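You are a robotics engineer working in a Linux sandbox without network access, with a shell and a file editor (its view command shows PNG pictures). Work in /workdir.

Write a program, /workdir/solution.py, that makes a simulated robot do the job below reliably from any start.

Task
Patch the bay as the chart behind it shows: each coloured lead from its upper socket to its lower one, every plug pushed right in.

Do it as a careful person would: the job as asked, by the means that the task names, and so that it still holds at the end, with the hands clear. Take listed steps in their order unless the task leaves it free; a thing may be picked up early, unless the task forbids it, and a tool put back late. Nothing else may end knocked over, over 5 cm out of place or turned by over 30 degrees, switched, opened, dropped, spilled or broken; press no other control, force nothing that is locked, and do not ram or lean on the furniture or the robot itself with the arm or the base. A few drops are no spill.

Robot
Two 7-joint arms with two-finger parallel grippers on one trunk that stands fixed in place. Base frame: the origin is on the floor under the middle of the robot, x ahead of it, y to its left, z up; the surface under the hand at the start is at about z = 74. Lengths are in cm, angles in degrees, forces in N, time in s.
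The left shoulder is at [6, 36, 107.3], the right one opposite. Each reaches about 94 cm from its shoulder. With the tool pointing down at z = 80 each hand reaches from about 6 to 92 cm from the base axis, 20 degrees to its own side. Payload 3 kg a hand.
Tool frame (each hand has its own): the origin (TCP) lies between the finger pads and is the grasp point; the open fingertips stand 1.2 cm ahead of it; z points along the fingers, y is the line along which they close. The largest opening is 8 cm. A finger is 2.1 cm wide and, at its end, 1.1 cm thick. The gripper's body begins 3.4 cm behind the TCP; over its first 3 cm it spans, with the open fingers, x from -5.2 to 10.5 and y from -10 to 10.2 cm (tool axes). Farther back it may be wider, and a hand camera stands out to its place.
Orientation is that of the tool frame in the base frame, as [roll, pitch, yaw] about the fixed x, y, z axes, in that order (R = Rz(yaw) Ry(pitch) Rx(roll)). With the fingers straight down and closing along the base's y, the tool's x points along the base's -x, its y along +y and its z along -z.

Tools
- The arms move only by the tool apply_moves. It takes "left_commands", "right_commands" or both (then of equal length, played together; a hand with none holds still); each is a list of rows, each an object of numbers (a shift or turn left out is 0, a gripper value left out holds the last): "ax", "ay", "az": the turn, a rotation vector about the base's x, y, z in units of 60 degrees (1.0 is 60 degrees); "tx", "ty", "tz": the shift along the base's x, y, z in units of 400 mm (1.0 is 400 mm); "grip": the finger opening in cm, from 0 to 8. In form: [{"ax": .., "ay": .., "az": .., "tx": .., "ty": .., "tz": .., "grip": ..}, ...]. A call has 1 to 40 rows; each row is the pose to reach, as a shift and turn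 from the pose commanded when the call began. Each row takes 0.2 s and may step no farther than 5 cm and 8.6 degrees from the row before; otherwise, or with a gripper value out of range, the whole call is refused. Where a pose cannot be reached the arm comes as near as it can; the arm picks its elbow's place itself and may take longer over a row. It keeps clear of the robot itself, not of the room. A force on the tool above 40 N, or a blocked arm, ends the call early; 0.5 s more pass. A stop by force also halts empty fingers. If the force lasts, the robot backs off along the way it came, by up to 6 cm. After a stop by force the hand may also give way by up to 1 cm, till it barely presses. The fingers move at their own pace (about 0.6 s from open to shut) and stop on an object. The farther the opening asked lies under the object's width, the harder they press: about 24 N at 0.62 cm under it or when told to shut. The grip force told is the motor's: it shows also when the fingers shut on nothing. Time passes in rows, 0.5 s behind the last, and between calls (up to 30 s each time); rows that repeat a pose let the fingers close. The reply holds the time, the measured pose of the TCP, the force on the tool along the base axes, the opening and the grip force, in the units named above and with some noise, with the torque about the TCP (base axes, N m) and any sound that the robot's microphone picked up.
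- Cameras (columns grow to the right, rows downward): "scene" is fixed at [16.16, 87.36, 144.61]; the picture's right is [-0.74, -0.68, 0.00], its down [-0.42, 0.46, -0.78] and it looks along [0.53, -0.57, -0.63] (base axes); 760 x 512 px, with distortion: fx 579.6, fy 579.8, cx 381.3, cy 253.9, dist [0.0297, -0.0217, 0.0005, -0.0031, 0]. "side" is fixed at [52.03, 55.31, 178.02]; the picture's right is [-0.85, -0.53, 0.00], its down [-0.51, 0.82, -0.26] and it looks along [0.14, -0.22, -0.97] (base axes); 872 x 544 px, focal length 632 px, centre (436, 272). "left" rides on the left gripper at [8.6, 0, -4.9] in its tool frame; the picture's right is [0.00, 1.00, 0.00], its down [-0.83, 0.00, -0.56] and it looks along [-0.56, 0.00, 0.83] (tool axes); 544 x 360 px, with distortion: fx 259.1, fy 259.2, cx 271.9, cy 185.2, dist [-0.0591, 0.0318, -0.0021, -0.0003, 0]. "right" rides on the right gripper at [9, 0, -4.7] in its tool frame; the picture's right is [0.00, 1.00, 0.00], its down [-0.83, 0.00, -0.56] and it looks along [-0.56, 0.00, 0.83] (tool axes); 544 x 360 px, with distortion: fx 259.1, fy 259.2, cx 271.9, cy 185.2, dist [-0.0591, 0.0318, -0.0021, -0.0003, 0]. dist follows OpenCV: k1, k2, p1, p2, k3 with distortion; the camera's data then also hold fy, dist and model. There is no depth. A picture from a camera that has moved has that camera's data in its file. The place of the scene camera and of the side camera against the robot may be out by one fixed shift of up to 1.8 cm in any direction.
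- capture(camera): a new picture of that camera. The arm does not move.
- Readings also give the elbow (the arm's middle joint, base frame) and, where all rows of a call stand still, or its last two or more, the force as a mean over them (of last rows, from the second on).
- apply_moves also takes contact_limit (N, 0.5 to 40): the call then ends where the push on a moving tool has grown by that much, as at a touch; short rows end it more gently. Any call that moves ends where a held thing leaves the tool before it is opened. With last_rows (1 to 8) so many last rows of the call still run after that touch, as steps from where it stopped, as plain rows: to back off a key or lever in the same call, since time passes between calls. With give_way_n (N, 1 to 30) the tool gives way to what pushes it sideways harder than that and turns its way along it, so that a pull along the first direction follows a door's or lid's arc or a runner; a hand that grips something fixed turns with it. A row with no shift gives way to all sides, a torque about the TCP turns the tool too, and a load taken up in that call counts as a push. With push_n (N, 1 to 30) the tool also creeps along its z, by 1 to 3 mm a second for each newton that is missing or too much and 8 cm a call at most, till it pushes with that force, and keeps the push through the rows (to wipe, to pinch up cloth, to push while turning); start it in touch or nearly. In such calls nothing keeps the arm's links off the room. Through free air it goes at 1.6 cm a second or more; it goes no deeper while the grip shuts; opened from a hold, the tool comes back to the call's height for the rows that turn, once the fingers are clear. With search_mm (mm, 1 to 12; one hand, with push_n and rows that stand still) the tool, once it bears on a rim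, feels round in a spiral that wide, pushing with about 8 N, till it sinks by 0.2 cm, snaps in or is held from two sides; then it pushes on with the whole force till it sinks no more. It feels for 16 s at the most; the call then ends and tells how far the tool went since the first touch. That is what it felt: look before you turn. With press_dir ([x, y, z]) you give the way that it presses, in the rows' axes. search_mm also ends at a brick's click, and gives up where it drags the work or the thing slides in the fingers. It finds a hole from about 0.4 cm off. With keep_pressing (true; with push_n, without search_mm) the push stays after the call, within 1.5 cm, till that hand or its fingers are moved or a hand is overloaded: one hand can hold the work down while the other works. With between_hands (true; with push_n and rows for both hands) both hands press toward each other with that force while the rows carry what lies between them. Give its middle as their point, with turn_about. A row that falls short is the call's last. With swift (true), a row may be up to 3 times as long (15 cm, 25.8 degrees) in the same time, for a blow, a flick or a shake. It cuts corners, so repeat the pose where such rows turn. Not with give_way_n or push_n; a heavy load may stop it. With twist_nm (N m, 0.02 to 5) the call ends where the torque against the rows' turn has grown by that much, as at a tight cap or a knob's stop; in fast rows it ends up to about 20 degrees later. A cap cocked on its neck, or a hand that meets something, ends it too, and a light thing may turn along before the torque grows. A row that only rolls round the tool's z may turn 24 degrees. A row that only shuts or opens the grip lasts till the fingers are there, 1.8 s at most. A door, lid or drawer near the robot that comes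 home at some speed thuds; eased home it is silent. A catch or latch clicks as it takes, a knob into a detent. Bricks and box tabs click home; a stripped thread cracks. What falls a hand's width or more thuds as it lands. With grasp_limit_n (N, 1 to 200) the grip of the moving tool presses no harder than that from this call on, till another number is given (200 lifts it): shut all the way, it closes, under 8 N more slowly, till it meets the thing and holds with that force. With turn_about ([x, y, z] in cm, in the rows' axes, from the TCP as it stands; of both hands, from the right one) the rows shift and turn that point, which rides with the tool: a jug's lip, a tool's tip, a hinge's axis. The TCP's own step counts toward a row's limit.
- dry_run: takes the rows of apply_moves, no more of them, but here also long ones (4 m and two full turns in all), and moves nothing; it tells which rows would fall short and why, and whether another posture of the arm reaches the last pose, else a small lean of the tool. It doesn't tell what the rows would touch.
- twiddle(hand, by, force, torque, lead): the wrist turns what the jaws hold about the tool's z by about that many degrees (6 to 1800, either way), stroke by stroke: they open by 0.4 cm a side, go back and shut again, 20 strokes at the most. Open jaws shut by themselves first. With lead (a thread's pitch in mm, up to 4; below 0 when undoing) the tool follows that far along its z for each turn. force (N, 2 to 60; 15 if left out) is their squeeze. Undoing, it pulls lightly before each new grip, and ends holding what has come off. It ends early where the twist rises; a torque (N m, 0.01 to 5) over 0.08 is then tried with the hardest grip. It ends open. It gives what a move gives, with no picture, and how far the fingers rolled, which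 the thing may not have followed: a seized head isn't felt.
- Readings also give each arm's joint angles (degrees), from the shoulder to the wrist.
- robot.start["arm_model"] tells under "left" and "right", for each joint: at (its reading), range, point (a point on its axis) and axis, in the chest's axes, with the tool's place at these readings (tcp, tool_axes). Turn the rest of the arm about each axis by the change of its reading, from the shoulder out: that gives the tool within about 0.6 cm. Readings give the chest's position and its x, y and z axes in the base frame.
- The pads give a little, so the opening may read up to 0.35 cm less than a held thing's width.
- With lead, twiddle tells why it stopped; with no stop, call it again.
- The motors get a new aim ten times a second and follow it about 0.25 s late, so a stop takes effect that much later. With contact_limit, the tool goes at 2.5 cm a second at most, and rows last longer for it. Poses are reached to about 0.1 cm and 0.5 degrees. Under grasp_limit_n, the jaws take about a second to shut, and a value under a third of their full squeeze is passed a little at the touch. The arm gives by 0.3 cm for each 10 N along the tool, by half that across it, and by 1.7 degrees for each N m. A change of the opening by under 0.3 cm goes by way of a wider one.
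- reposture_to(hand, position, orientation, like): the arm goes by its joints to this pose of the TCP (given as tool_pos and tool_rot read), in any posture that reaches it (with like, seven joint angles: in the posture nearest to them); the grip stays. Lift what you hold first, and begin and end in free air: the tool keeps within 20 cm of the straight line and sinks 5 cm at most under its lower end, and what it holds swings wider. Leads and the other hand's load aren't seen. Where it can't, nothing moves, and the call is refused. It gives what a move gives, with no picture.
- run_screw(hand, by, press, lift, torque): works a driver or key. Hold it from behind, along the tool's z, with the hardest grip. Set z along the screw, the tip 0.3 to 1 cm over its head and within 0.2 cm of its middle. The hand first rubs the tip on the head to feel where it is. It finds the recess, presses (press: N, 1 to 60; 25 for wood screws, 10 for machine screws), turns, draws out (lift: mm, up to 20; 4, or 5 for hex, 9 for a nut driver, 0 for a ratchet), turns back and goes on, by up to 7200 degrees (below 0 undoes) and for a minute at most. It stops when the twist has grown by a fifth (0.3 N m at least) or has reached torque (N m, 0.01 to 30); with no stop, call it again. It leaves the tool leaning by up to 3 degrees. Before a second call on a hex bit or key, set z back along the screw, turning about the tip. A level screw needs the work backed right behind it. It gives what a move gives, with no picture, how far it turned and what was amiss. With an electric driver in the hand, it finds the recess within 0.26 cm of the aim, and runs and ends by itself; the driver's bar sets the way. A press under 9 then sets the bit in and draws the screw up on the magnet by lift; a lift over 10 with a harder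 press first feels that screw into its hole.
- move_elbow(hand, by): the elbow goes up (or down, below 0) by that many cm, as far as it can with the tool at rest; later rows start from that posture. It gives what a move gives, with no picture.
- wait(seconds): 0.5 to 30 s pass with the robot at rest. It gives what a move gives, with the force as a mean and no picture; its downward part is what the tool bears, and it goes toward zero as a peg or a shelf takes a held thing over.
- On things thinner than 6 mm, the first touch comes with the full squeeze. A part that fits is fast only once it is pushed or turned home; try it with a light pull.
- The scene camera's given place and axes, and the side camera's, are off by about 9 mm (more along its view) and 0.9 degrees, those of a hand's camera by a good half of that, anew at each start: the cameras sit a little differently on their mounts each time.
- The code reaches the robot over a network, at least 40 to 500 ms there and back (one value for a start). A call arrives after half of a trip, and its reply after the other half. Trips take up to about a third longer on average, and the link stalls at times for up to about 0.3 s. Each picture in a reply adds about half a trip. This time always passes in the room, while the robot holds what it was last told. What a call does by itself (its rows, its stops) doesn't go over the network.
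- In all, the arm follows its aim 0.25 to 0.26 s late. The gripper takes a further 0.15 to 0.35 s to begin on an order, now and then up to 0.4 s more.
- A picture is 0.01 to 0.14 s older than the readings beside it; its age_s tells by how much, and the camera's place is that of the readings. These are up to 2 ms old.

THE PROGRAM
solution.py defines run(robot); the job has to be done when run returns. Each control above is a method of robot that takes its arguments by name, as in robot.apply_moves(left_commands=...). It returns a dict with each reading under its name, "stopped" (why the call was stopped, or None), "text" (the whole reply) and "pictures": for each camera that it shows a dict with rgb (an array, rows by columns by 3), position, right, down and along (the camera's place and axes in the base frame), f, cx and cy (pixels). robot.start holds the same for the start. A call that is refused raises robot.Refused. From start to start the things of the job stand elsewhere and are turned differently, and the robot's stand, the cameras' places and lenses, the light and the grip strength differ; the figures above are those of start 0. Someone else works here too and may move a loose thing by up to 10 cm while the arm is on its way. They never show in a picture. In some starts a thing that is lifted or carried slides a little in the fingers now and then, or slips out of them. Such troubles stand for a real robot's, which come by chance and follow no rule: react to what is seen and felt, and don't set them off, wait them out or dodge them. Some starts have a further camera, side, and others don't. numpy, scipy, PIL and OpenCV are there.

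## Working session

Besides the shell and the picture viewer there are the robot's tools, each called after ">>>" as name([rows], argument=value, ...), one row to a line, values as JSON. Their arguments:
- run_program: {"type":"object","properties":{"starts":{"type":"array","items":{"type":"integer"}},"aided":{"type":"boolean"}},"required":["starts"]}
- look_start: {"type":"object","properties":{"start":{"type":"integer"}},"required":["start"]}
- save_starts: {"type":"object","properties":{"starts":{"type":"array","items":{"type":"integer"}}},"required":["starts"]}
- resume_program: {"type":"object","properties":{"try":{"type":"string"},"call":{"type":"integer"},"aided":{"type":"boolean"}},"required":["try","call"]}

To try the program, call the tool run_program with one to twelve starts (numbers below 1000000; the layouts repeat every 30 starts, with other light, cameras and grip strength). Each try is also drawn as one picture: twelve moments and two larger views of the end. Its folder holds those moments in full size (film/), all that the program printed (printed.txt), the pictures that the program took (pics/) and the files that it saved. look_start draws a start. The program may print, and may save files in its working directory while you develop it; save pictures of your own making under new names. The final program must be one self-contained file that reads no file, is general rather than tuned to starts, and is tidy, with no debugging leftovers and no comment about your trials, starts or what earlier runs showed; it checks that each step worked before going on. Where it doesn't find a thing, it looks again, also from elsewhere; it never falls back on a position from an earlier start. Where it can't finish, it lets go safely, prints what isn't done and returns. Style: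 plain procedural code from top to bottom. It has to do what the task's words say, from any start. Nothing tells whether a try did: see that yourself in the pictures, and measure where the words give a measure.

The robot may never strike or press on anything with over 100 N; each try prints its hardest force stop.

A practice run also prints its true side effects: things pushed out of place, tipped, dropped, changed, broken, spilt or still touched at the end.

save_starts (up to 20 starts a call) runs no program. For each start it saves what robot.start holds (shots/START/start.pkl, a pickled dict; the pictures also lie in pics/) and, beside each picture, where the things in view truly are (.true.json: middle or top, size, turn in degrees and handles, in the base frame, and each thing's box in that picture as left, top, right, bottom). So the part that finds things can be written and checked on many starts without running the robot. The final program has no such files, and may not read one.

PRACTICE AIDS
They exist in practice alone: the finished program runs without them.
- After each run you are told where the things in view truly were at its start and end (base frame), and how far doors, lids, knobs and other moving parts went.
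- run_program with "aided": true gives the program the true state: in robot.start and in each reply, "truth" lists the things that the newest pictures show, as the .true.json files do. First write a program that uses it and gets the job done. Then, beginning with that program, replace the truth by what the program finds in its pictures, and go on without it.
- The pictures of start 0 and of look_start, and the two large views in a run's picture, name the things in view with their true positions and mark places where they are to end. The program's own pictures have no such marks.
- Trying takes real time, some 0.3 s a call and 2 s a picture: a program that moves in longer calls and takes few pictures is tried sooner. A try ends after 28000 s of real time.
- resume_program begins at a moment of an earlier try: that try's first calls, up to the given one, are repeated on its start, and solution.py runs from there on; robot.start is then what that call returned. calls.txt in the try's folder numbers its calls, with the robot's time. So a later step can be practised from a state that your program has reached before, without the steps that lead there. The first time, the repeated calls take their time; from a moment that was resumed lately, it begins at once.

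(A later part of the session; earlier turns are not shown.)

```bash
cd /workdir; ls; ls runs tmp; cat solution.py; cat tmp/lib0.py; cat tmp/geo.py; cat tmp/mont.py
```

```text
pics
runs
shots
solution.py
start0
tmp
runs:
003_start0
004_start0
005_start6
006_start0
007_start0
008_start0
009_start0
010_start0
010_start12
010_start14
010_start19
010_start21
010_start23
010_start26
010_start3

tmp:
geo.py
kin.py
lib0.py
mont.py
sheet.py
sheet0.png
sheet1.png
sheet2.png
sheet2.py
sheet3.png
sheet4.png
side0.png
side1.png
t1.py
v.png
import numpy as np, pickle, time
from scipy.spatial.transform import Rotation as Rot
np.set_printoptions(precision=2,suppress=True,linewidth=160)
S={}
def pose(r,hand='left'):
    return np.array(r[hand+'_tool_pos'],float),Rot.from_euler('xyz',r[hand+'_tool_rot'],degrees=True).as_matrix()
def ori(tilt,yaw=0,flip=True):
    a=np.radians(tilt)
    z=np.array([np.sin(a),0,-np.cos(a)]); x=np.array([np.cos(a),0,np.sin(a)])
    if not flip: x=-x
    return Rot.from_euler('z',yaw,degrees=True).as_matrix()@np.column_stack([x,np.cross(z,x),z])
def rows_to(p0,R0,p,R,grip=None,step=4.0,turn=8.0,hold=0):
    d=np.array(p,float)-p0; w=Rot.from_matrix(R@R0.T).as_rotvec(degrees=True)
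    n=max(1,int(np.ceil(max(np.linalg.norm(d)/step,np.linalg.norm(w)/turn))))
    rows=[]
    for i in list(range(1,n+1))+[n]*hold:
        t=d*i/n/40; a=w*i/n/60
        row=dict(tx=t[0],ty=t[1],tz=t[2],ax=a[0],ay=a[1],az=a[2])
        row={k:float(v) for k,v in row.items()}
        if grip is not None: row['grip']=float(grip)
        rows.append(row)
    return rows
def go(robot,p,R=None,grip=None,hand='left',step=4.0,turn=8.0,hold=0,**kw):
    p0,R0=pose(S['r'],hand)
    if R is None: R=R0
    t=time.time()
    r=robot.apply_moves(**{hand+'_commands':rows_to(p0,R0,p,R,grip,step,turn,hold)},**kw)
    S['r']=r
    print('go',np.array(p),'->',r[hand+'_tool_pos'],r[hand+'_tool_rot'],'F',r[hand+'_wrist_force'],'M',r[hand+'_moment'],'op',r[hand+'_opening'],r[hand+'_grip_force'],'stop',r['stopped'],list(r.get('pictures',{})),'%.1fs'%(time.time()-t))
    return r
def shot(robot,name,cam='left'):
    r=robot.capture(camera=cam)
    pic=r['pictures'][cam]
    d={k:pic[k] for k in pic}
    d['tool']=pose(S['r'])
    d['opening']=S['r']['left_opening']
    pickle.dump(d,open(name+'.pkl','wb'))
    return r
def look(robot,cam,tilt,yaw):
    R=ori(tilt,yaw,False)
    go(robot,np.array(cam)-R@[8.6,0,-4.9],R,hold=1,grip=8)
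    robot.capture(camera='left')
def run(robot):
    S['r']=robot.start
    p,R=pose(S['r'],'right')
    r=go(robot,[35,-40,110],R,hand='right')
    p,R=pose(S['r'])
    go(robot,[52,40,104],R)
    look(robot,[54,36,100],15,0)
    look(robot,[66,36,97],48,0)
    look(robot,[63,36,88],32,0)
    look(robot,[66,50,92],10,-38)
    look(robot,[66,21,92],10,38)
    look(robot,[69,36,96],-10,0)
    for k,y in enumerate([66,54,42,30,18,6]):
        look(robot,[58 if k%2 else 66,y,98],-10 if k%2 else -22,0)
import numpy as np, pickle, time
from scipy.spatial.transform import Rotation as Rot
np.set_printoptions(precision=2,suppress=True,linewidth=160)
S={}
def pose(r,hand='left'):
    return np.array(r[hand+'_tool_pos'],float),Rot.from_euler('xyz',r[hand+'_tool_rot'],degrees=True).as_matrix()
def ori(tilt,yaw=0,flip=True):
    a=np.radians(tilt)
    z=np.array([np.sin(a),0,-np.cos(a)]); x=np.array([np.cos(a),0,np.sin(a)])
    if not flip: x=-x
    return Rot.from_euler('z',yaw,degrees=True).as_matrix()@np.column_stack([x,np.cross(z,x),z])
def rows_to(p0,R0,p,R,grip=None,step=4.0,turn=8.0,hold=0):
    d=np.array(p,float)-p0; w=Rot.from_matrix(R@R0.T).as_rotvec(degrees=True)
    n=max(1,int(np.ceil(max(np.linalg.norm(d)/step,np.linalg.norm(w)/turn))))
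    rows=[]
    for i in list(range(1,n+1))+[n]*hold:
        t=d*i/n/40; a=w*i/n/60
        row=dict(tx=t[0],ty=t[1],tz=t[2],ax=a[0],ay=a[1],az=a[2])
        row={k:float(v) for k,v in row.items()}
        if grip is not None: row['grip']=float(grip)
        rows.append(row)
    return rows
def go(robot,p,R=None,grip=None,hand='left',step=4.0,turn=8.0,hold=0,**kw):
    p0,R0=pose(S['r'],hand)
    if R is None: R=R0
    t=time.time()
    r=robot.apply_moves(**{hand+'_commands':rows_to(p0,R0,p,R,grip,step,turn,hold)},**kw)
    S['r']=r
    print('go',np.array(p),'->',r[hand+'_tool_pos'],r[hand+'_tool_rot'],'F',r[hand+'_wrist_force'],'M',r[hand+'_moment'],'op',r[hand+'_opening'],r[hand+'_grip_force'],'stop',r['stopped'],list(r.get('pictures',{})),'%.1fs'%(time.time()-t))
    return r
def shot(robot,name,cam='left'):
    r=robot.capture(camera=cam)
    pic=r['pictures'][cam]
    d={k:pic[k] for k in pic}
    d['tool']=pose(S['r'])
    d['opening']=S['r']['left_opening']
    pickle.dump(d,open(name+'.pkl','wb'))
    return r
import pickle,cv2,numpy as np
from scipy.spatial.transform import Rotation as Rot
np.set_printoptions(precision=2,suppress=True,linewidth=160)
def K(p): return np.array([[p['f'],0,p['cx']],[0,p.get('fy',p['f']),p['cy']],[0,0,1.]])
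def ray(p,uv):
    n=cv2.undistortPoints(np.array(uv,float).reshape(-1,1,2),K(p),np.array(p.get('dist',np.zeros(5)))).reshape(-1,2)
    d=n[:,:1]*p['right']+n[:,1:]*p['down']+p['along']
    return d/np.linalg.norm(d,axis=1,keepdims=True)
def tri(obs):
    A=np.zeros((3,3));b=np.zeros(3)
    for p,uv in obs:
        d=ray(p,uv)[0];M=np.eye(3)-np.outer(d,d);A+=M;b+=M@p['position']
    return np.linalg.solve(A,b)
def onz(p,uv,z):
    d=ray(p,uv); return p['position']+d*((z-p['position'][2])/d[:,2:3])
def L(f): return pickle.load(open(f,'rb'))
import pickle,cv2,numpy as np,sys
# usage: mont.py cols width file[:x0,y0,x1,y1] ...
cols=int(sys.argv[1]);W=int(sys.argv[2]);ims=[]
for a in sys.argv[3:]:
    f,_,c=a.partition(':')
    im=pickle.load(open(f,'rb'))['rgb'][:,:,::-1] if f.endswith('pkl') else cv2.imread(f)
    if c:
        x0,y0,x1,y1=map(int,c.split(','));im=im[y0:y1,x0:x1]
    s=W/im.shape[1]
    im=cv2.resize(im,(W,int(im.shape[0]*s)),interpolation=cv2.INTER_CUBIC if s>1 else cv2.INTER_AREA)
    cv2.putText(im,f.split('/')[-1].rsplit('.',1)[0],(3,14),0,0.5,(0,255,255),1)
    ims.append(im)
H=max(i.shape[0] for i in ims)
ims=[np.pad(i,((0,H-i.shape[0]),(0,0),(0,0))) for i in ims]
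while len(ims)%cols: ims.append(ims[0]*0)
cv2.imwrite('/workdir/tmp/v.png',np.vstack([np.hstack(ims[i:i+cols]) for i in range(0,len(ims),cols)]))
```

```bash
cd /workdir; ls runs/010_start0/pics; cat runs/010_start0/pics/001_left.json; python3 tmp/mont.py 3 544 $(ls runs/010_start0/pics/*_left.png | tail -12)
```

```text
000_left.json
000_left.png
000_right.json
000_right.png
000_scene.json
000_scene.png
000_side.json
000_side.png
005_left.json
005_left.png
007_left.json
007_left.png
010_left.json
010_left.png
012_left.json
012_left.png
015_left.json
015_left.png
017_left.json
017_left.png
020_left.json
020_left.png
022_left.json
022_left.png
024_left.json
024_left.png
027_left.json
027_left.png
029_left.json
029_left.png
031_left.json
031_left.pngcat: runs/010_start0/pics/001_left.json: No such file or directory
```

View /workdir/tmp/v.png

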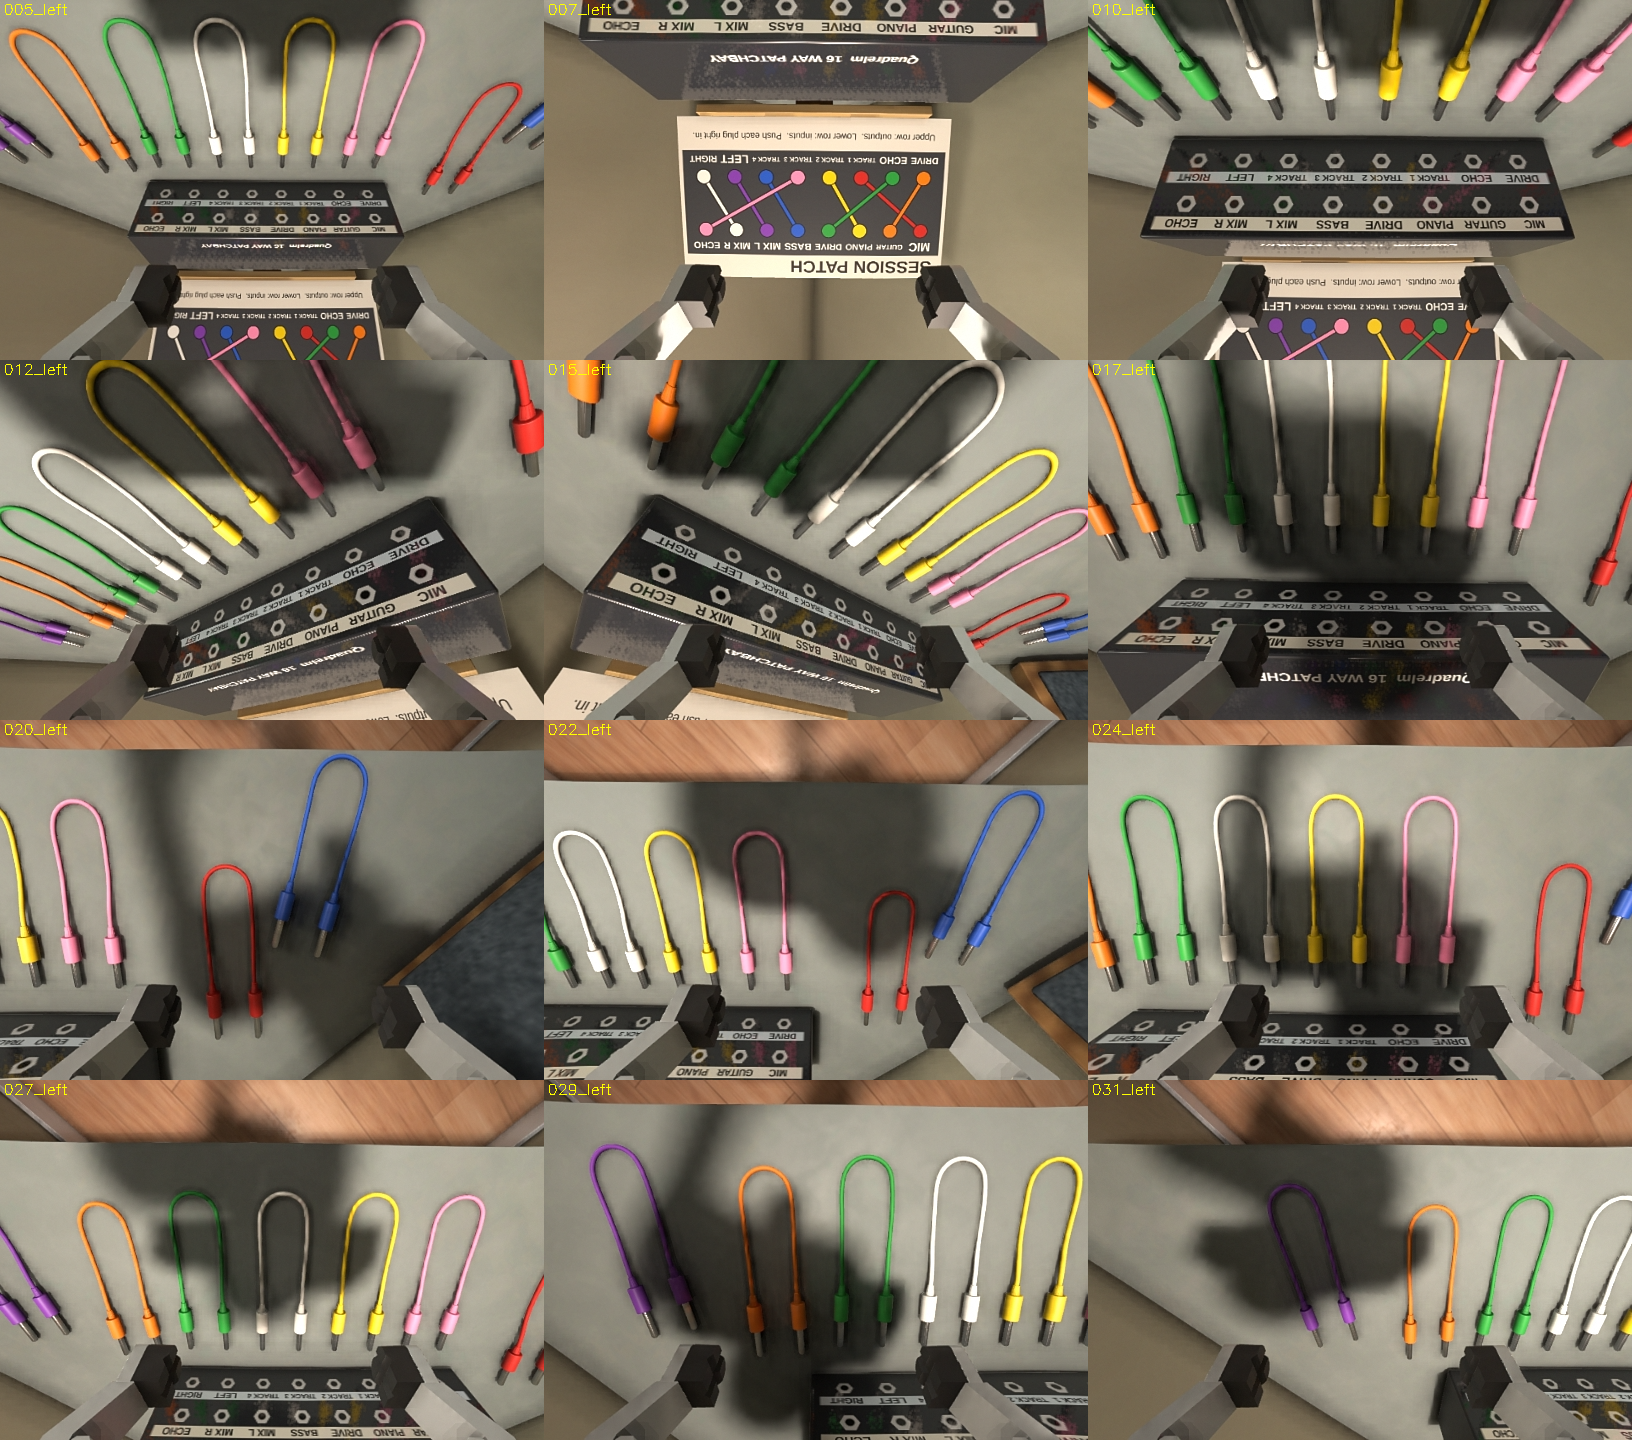

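```bash
cd /workdir; cat runs/010_start0/pics/005_left.json; cat runs/010_start0/calls.txt | head -40; ls pics shots/0 shots/0/pics
```

```text
{"position": [54.35, 36.19, 99.91], "right": [-0.0007, 1.0, 0.0042], "down": [0.6553, -0.0027, 0.7553], "along": [0.7553, 0.0033, -0.6553], "f": 259.1, "cx": 271.9, "cy": 185.2, "fy": 259.2, "dist": [-0.0591, 0.0318, -0.0021, -0.0003, 0], "model": "radial", "age_s": 0.045}1 3.4 s apply_moves
2 5.4 s apply_moves
3 7.0 s apply_moves
4 7.2 s capture
5 9.8 s apply_moves
6 10.0 s capture
7 11.7 s apply_moves
8 11.8 s capture
9 14.1 s apply_moves
10 14.3 s capture
11 17.2 s apply_moves
12 17.3 s capture
13 20.2 s apply_moves
14 20.3 s capture
15 23.0 s apply_moves
16 23.1 s capture
17 25.2 s apply_moves
18 25.3 s capture
19 27.0 s apply_moves
20 27.1 s capture
21 29.0 s apply_moves
22 29.1 s capture
23 31.6 s apply_moves
24 31.8 s capture
25 33.5 s apply_moves
26 33.6 s capture
pics:

shots/0:
pics
start.pkl

shots/0/pics:
000_left.json
000_left.png
000_left.true.json
000_right.json
000_right.png
000_right.true.json
000_scene.json
000_scene.png
000_scene.true.json
000_side.json
000_side.png
000_side.true.json
```

```bash
cd /workdir; python3 tmp/mont.py 3 544 $(for s in 3 12 14 19 21 23 26; do echo runs/010_start$s/pics/007_left.png runs/010_start$s/pics/010_left.png runs/010_start$s/pics/024_left.png; done | tr '\n' ' '); python3 -c "
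import cv2;im=cv2.imread('/workdir/tmp/v.png');cv2.imwrite('/workdir/tmp/v.png',cv2.resize(im,None,fx=0.75,fy=0.75,interpolation=cv2.INTER_AREA))"
```

```text
[ WARN:0@0.042] global loadsave.cpp:275 findDecoder imread_('runs/010_start3/pics/024_left.png'): can't open/read file: check file path/integrity
Traceback (most recent call last):
  File "/workdir/tmp/mont.py", line 9, in <module>
    s=W/im.shape[1]
        ^^^^^^^^
AttributeError: 'NoneType' object has no attribute 'shape'
```

View /workdir/tmp/v.png

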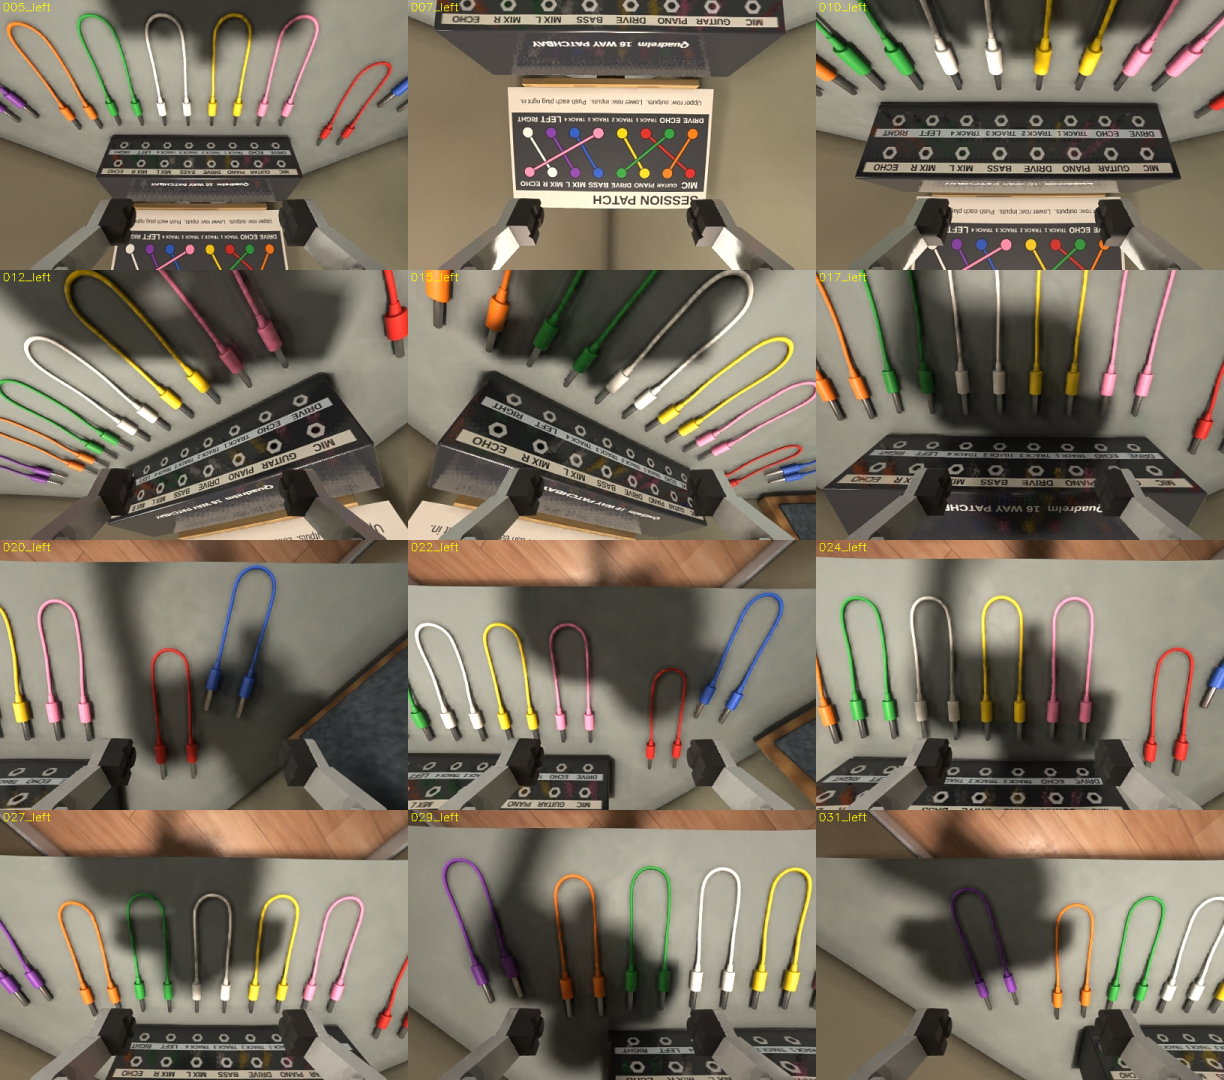

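```bash
cd /workdir; cat > tmp/data.py <<'E'
import glob,json,cv2,numpy as np
def load(f):
    d=json.load(open(f.replace('.png','.json')))
    for k in ('position','right','down','along'): d[k]=np.array(d[k],float)
    d['rgb']=cv2.imread(f)[:,:,::-1].copy()
    d['file']=f
    return d
def views(run,cam='left'):
    return [load(f) for f in sorted(glob.glob(f'/workdir/runs/{run}/pics/*_{cam}.png')) if '/000_' not in f]
STARTS=[0,3,12,14,19,21,23,26]
def sheet(ims,cols,scale=1,name='/workdir/tmp/v.png'):
    ims=[(np.dstack([i]*3) if i.ndim==2 else i) for i in ims]
    ims=[np.clip(i,0,255).astype(np.uint8) for i in ims]
    H=max(i.shape[0] for i in ims);W=max(i.shape[1] for i in ims)
    ims=[np.pad(i,((0,H-i.shape[0]),(0,W-i.shape[1]),(0,0))) for i in ims]
    while len(ims)%cols: ims.append(ims[0]*0)
    o=np.vstack([np.hstack(ims[i:i+cols]) for i in range(0,len(ims),cols)])
    if scale!=1: o=cv2.resize(o,None,fx=scale,fy=scale,interpolation=cv2.INTER_AREA if scale<1 else cv2.INTER_CUBIC)
    cv2.imwrite(name,o[:,:,::-1])
E
cd tmp; python3 -c "
from data import *
ims=[]
for s in STARTS[1:]:
    v=views(f'010_start{s}');ims+=[v[i]['rgb'] for i in (1,2,6,9)]
sheet(ims,4,0.7)"
```

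```text
(no output)
```

View /workdir/tmp/v.png

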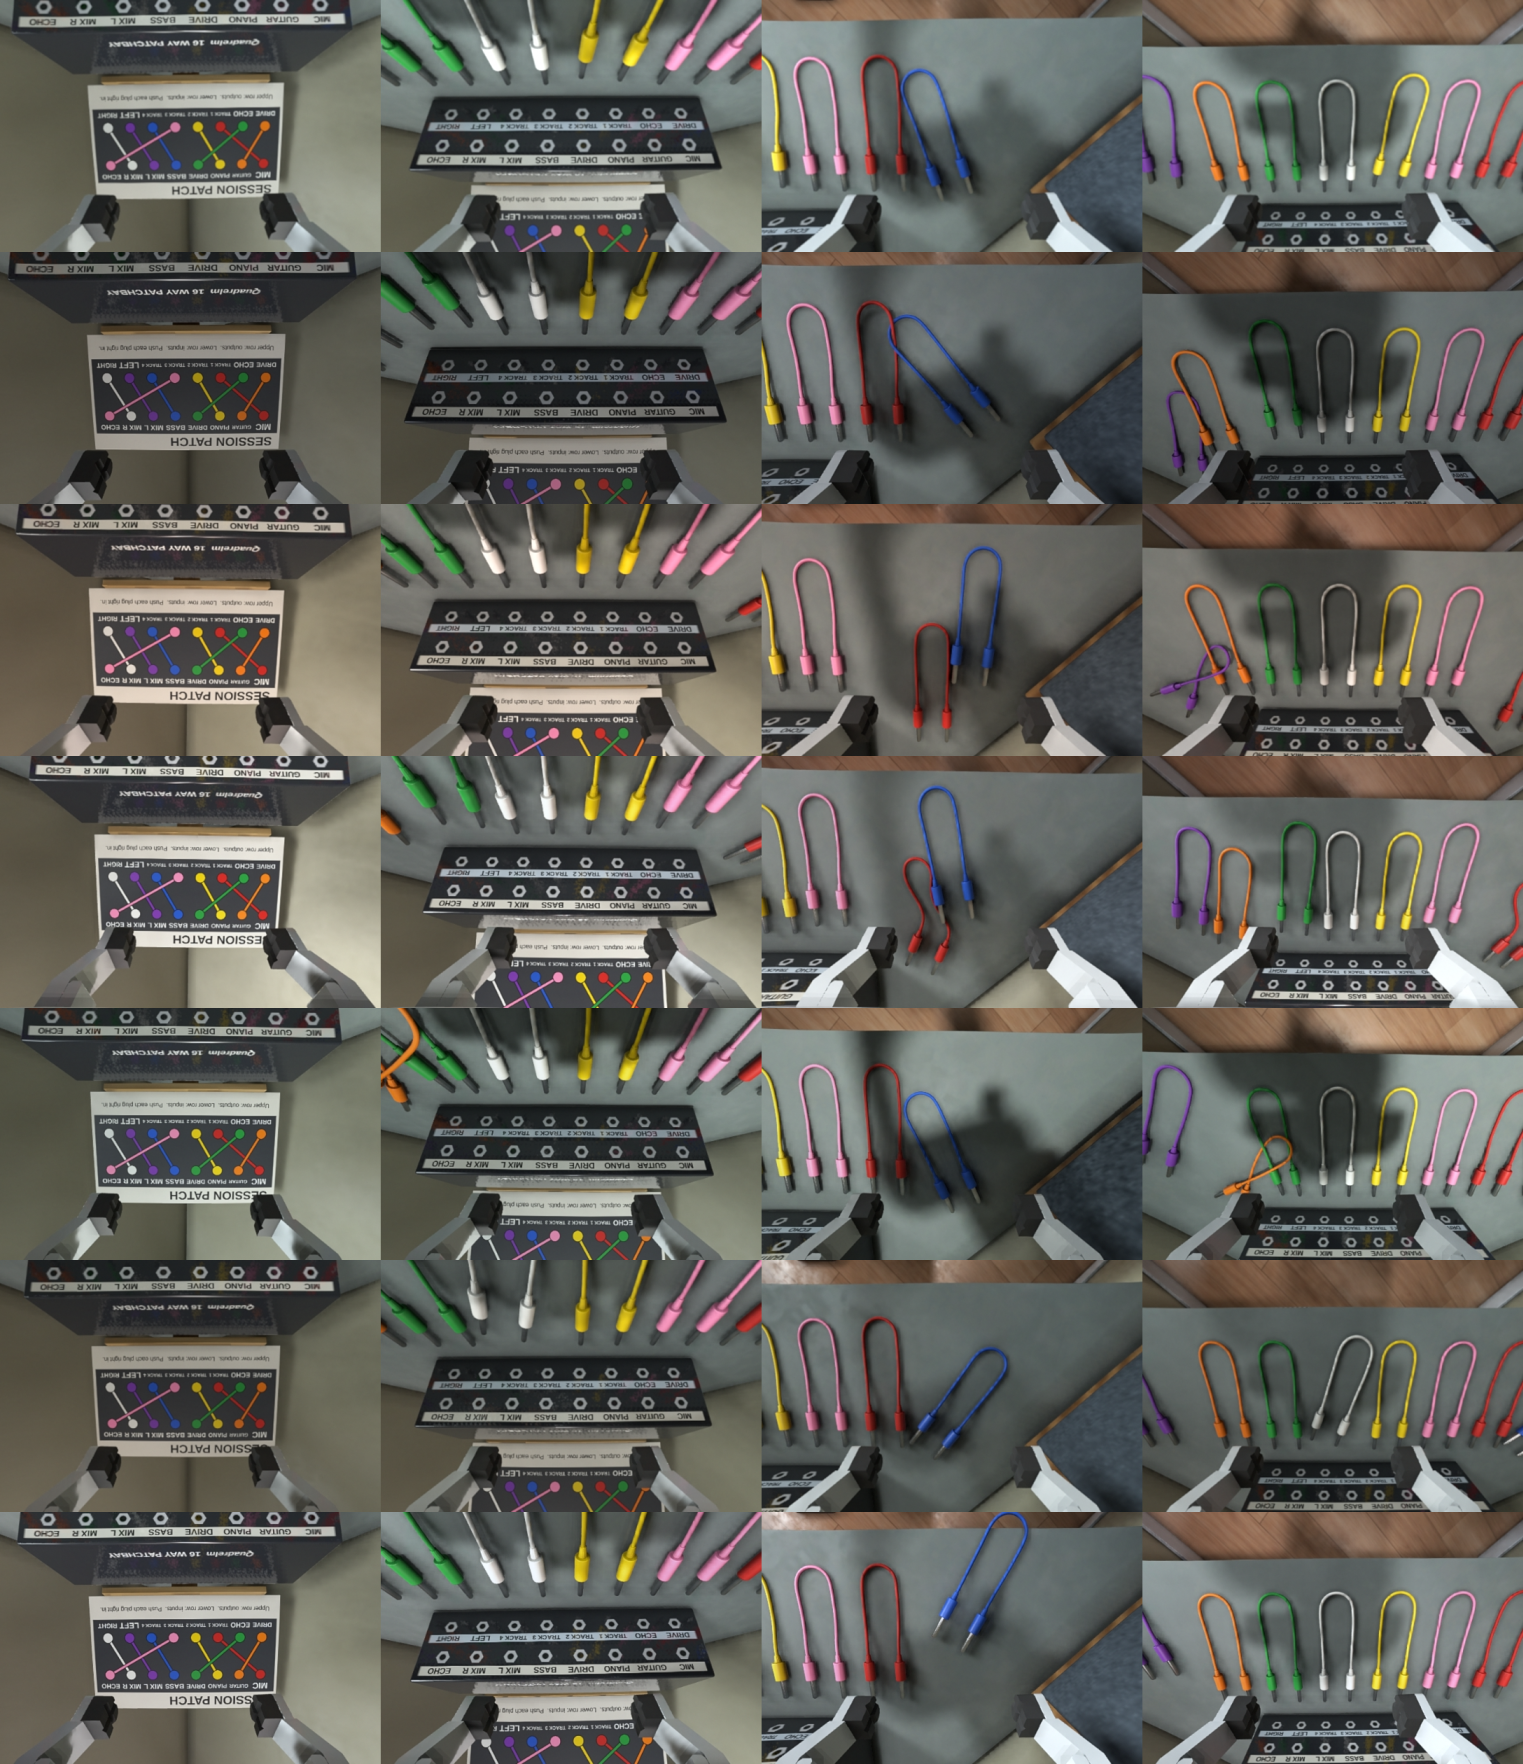

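```bash
cd /workdir/tmp; cat >> data.py <<'E'
def project(v,P):
    d=np.asarray(P,float)-v['position']
    z=np.maximum(d@v['along'],1e-3);x=d@v['right']/z;y=d@v['down']/z
    k1,k2,p1,p2,k3=v['dist'];r=np.minimum(x*x+y*y,2.5);g=1+r*(k1+r*(k2+r*k3))
    return np.stack([v['cx']+v['f']*(x*g+2*p1*x*y+p2*(r+2*x*x)),v['cy']+v['fy']*(y*g+p1*(r+2*y*y)+2*p2*x*y)],-1)
def sample(im,uv,interp=cv2.INTER_LINEAR):
    return cv2.remap(im,uv[...,0].astype(np.float32),uv[...,1].astype(np.float32),interp)
E
python3 -c "
from data import *
ims=[]
for s in (0,3):
  v=views(f'010_start{s}')
  for i in (0,2,3,4,5):
    y,z=np.meshgrid(np.arange(53.5,17,-0.025),np.arange(83,75,-0.025))
    P=np.stack([y*0+83.0,y,z],-1)
    ims.append(sample(v[i]['rgb'],project(v[i],P),cv2.INTER_CUBIC))
sheet(ims[:5]+ims[6:7],1,0.8)"
```

```text
(no output)
```

View /workdir/tmp/v.png

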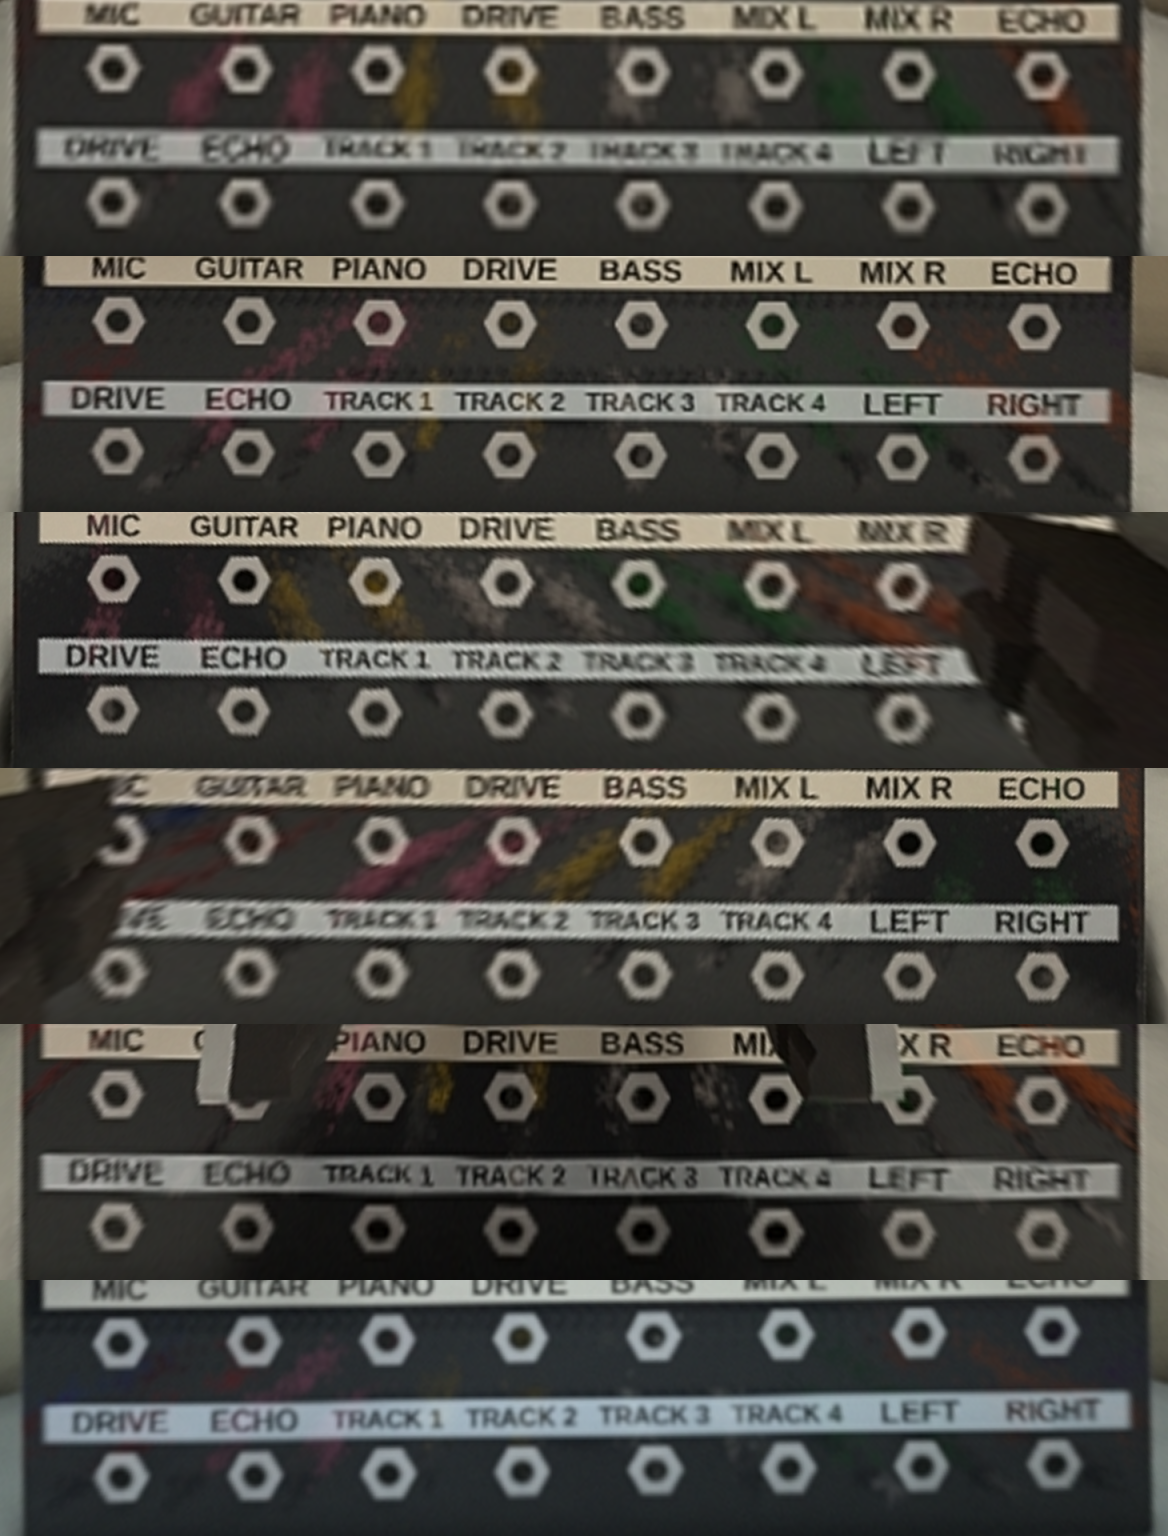

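```bash
cd /workdir/tmp; cat > t_bay.py <<'E'
from data import *
from scipy.spatial.transform import Rotation
from scipy.optimize import least_squares
from scipy import ndimage
np.set_printoptions(precision=3,suppress=True,linewidth=170)
COLUMNS=8;PITCH=4.2
def mounted(v,mount):
    axes=np.column_stack([v['right'],v['down'],v['along']])
    new=axes@Rotation.from_rotvec(mount[3:],degrees=True).as_matrix()
    return dict(v,position=v['position']+axes@mount[:3],right=new[:,0],down=new[:,1],along=new[:,2])
def bay_axes(bay):
    c,s=np.cos(np.radians(bay[3])),np.sin(np.radians(bay[3]))
    return np.array([c,s,0]),np.array([-s,c,0])
def sockets(bay):
    inward,left=bay_axes(bay)
    col=(3.5-np.arange(8))*bay[4]
    return np.array([bay[:3]+c*left+[0,0,row*bay[5]] for row in (0,1) for c in col])
def nut_template(res,scale=1):
    n=int(1.15*scale/res);u,w=np.meshgrid(*[np.arange(-n*4-1.5,n*4+2)*res/4/scale]*2)
    hexa=np.maximum(abs(w),abs(w)/2+abs(u)*0.866)<0.76
    t=cv2.resize((hexa&(np.hypot(u,w)>0.38)).astype(np.float32),(2*n+1,2*n+1),interpolation=cv2.INTER_AREA)
    return cv2.GaussianBlur(t,(0,0),0.07/res)
def face_map(v,bay,half,low,high,res):
    inward,left=bay_axes(bay)
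    a,h=np.meshgrid(np.arange(-half,half,res),np.arange(low,high,res))
    P=bay[:3]+a[...,None]*left+h[...,None]*[0,0,1]
    return sample(v['rgb'].min(2).astype(np.float32),project(v,P)),P
def match(im,t):
    n=len(t)//2
    return np.pad(cv2.matchTemplate(im+np.random.default_rng(0).normal(0,1,im.shape).astype(np.float32),t,cv2.TM_CCOEFF_NORMED),n)
def rough_bay(v):
    guess=np.array([v['position'][0]+28,v['position'][1],76.8,0,PITCH,PITCH])
    im,P=face_map(v,guess,35,-10,15,0.1)
    sc=np.max([match(im,nut_template(0.1,s)) for s in (0.75,0.87,1,1.15,1.33)],0)
    pk=(sc==ndimage.maximum_filter(sc,11))&(sc>0.55)
    uv=project(v,P[pk])
    far=np.ones(v['rgb'].shape[:2],np.uint8);ij=np.clip(uv.round().astype(int),0,[543,359]);far[ij[:,1],ij[:,0]]=0
    near=np.exp(-(cv2.distanceTransform(far,cv2.DIST_L2,3)/3)**2)
    best=(0,None)
    for p in P[pk]:
        for yaw in range(-30,31,2):
            lat=sockets(np.array([0,0,0,yaw,PITCH,PITCH]))
            c=v['position']+np.arange(0.7,1.4,0.01)[:,None]*(p-v['position'])-lat[11]
            s=sample(near,project(v,c[:,None]+lat)).sum(1)
            if s.max()>best[0]: best=(s.max(),np.r_[c[s.argmax()],yaw,PITCH,PITCH])
    return best,pk.sum()
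def sightings(v,bay,reach):
    res=0.05
    im,P=face_map(v,bay,19,-3.5,7.7,res)
    sc=match(im,nut_template(res));out=[]
    for k,s in enumerate(sockets(bay)):
        m=np.where(np.linalg.norm(P-s,axis=-1)<reach,sc,0);i,j=np.unravel_index(m.argmax(),m.shape)
        if m[i,j]>0.75 and m[i,j]==sc[i-1:i+2,j-1:j+2].max():
            top=lambda a,b,c:0.5*(a-c)/(a-2*b+c)
            q=P[i,j]+top(*sc[i-1:i+2,j])*(P[i+1,j]-P[i,j])+top(*sc[i,j-1:j+2])*(P[i,j+1]-P[i,j])
            out.append((k,project(v,q),m[i,j]))
    return out
def calibrate(vs,bay):
    x=np.r_[bay,np.zeros(6)]
    for it,reach in enumerate((1.9,1.9,0.6)):
        seen=[sightings(mounted(v,x[6:]),x[:6],reach) for v in vs]
        def res(x):
            S=sockets(x[:6])
            return np.concatenate([(project(mounted(v,x[6:]),S[[k for k,_,_ in s]])-[q for _,q,_ in s]).ravel()/0.2 for v,s in zip(vs,seen) if s]+[x[6:]/0.5])
        f=least_squares(res,x,loss='soft_l1');x=f.x
    sd=np.sqrt(np.diag(np.linalg.inv(f.jac.T@f.jac)))
    return x,[len(s) for s in seen],np.sqrt(np.mean(f.fun[:-6]**2))*0.2,sd
if __name__=='__main__':
  import time,pickle;cal={}
  for s in STARTS:
    v=views(f'010_start{s}');t=time.time()
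    (sc,bay),n=rough_bay(v[0])
    x,ns,rms,sd=calibrate([v[i] for i in (0,2,3,4,5)],bay)
    print(s,round(sc,1),n,bay[:4],'|',x[:6],x[6:],ns,round(rms,3),round(time.time()-t,1));cal[s]=x
  print(sd);pickle.dump(cal,open('cal.pkl','wb'))
E
python3 t_bay.py
```

```text
0 14.5 51 [83.47  35.442 76.252  0.   ] | [83.091 35.352 76.809  0.073  4.197  4.196] [-0.207 -0.002 -0.517 -0.312  0.091 -0.4  ] [16, 16, 14, 16, 14] 0.061 3.6
3 13.7 58 [83.19  35.218 76.655  0.   ] | [83.099 35.26  76.842 -0.189  4.195  4.186] [ 0.106 -0.336  0.011 -0.589  0.065  0.764] [16, 16, 15, 15, 14] 0.144 3.7
12 14.8 57 [82.48  35.018 77.136  0.   ] | [82.993 35.443 76.876 -0.348  4.182  4.176] [ 0.419 -0.349  0.599 -0.735 -0.04   0.315] [16, 16, 16, 15, 14] 0.167 4.3
14 14.1 56 [83.39  35.175 76.993  0.   ] | [83.113 35.416 76.834 -0.015  4.193  4.192] [ 0.289 -0.116 -0.06   0.212 -0.16  -0.43 ] [16, 16, 15, 15, 14] 0.063 4.2
19 14.0 51 [83.33  35.825 75.539  0.   ] | [83.138 35.308 76.822  0.049  4.201  4.197] [-0.637  0.645 -1.115 -0.368  0.144 -0.498] [16, 16, 14, 16, 13] 0.064 4.9
21 14.8 55 [83.61  34.904 76.3    0.   ] | [83.025 35.28  76.799 -0.034  4.197  4.195] [ 0.204 -0.13  -0.95  -0.236  0.162 -0.379] [16, 16, 14, 14, 14] 0.108 4.7
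23 15.0 57 [84.01 35.02 76.12  0.  ] | [83.071 35.411 76.788  0.106  4.198  4.191] [ 0.33  -0.218 -1.002 -0.218  0.073  0.026] [16, 16, 14, 14, 14] 0.075 4.2
26 14.0 56 [83.483 34.789 76.348  2.   ] | [83.071 35.295 76.792  0.113  4.196  4.191] [ 0.42   0.21  -0.649  0.267  0.18   0.599] [16, 16, 16, 14, 14] 0.074 4.1
[0.006 0.009 0.023 0.037 0.004 0.007 0.018 0.022 0.019 0.026 0.029 0.026]
```

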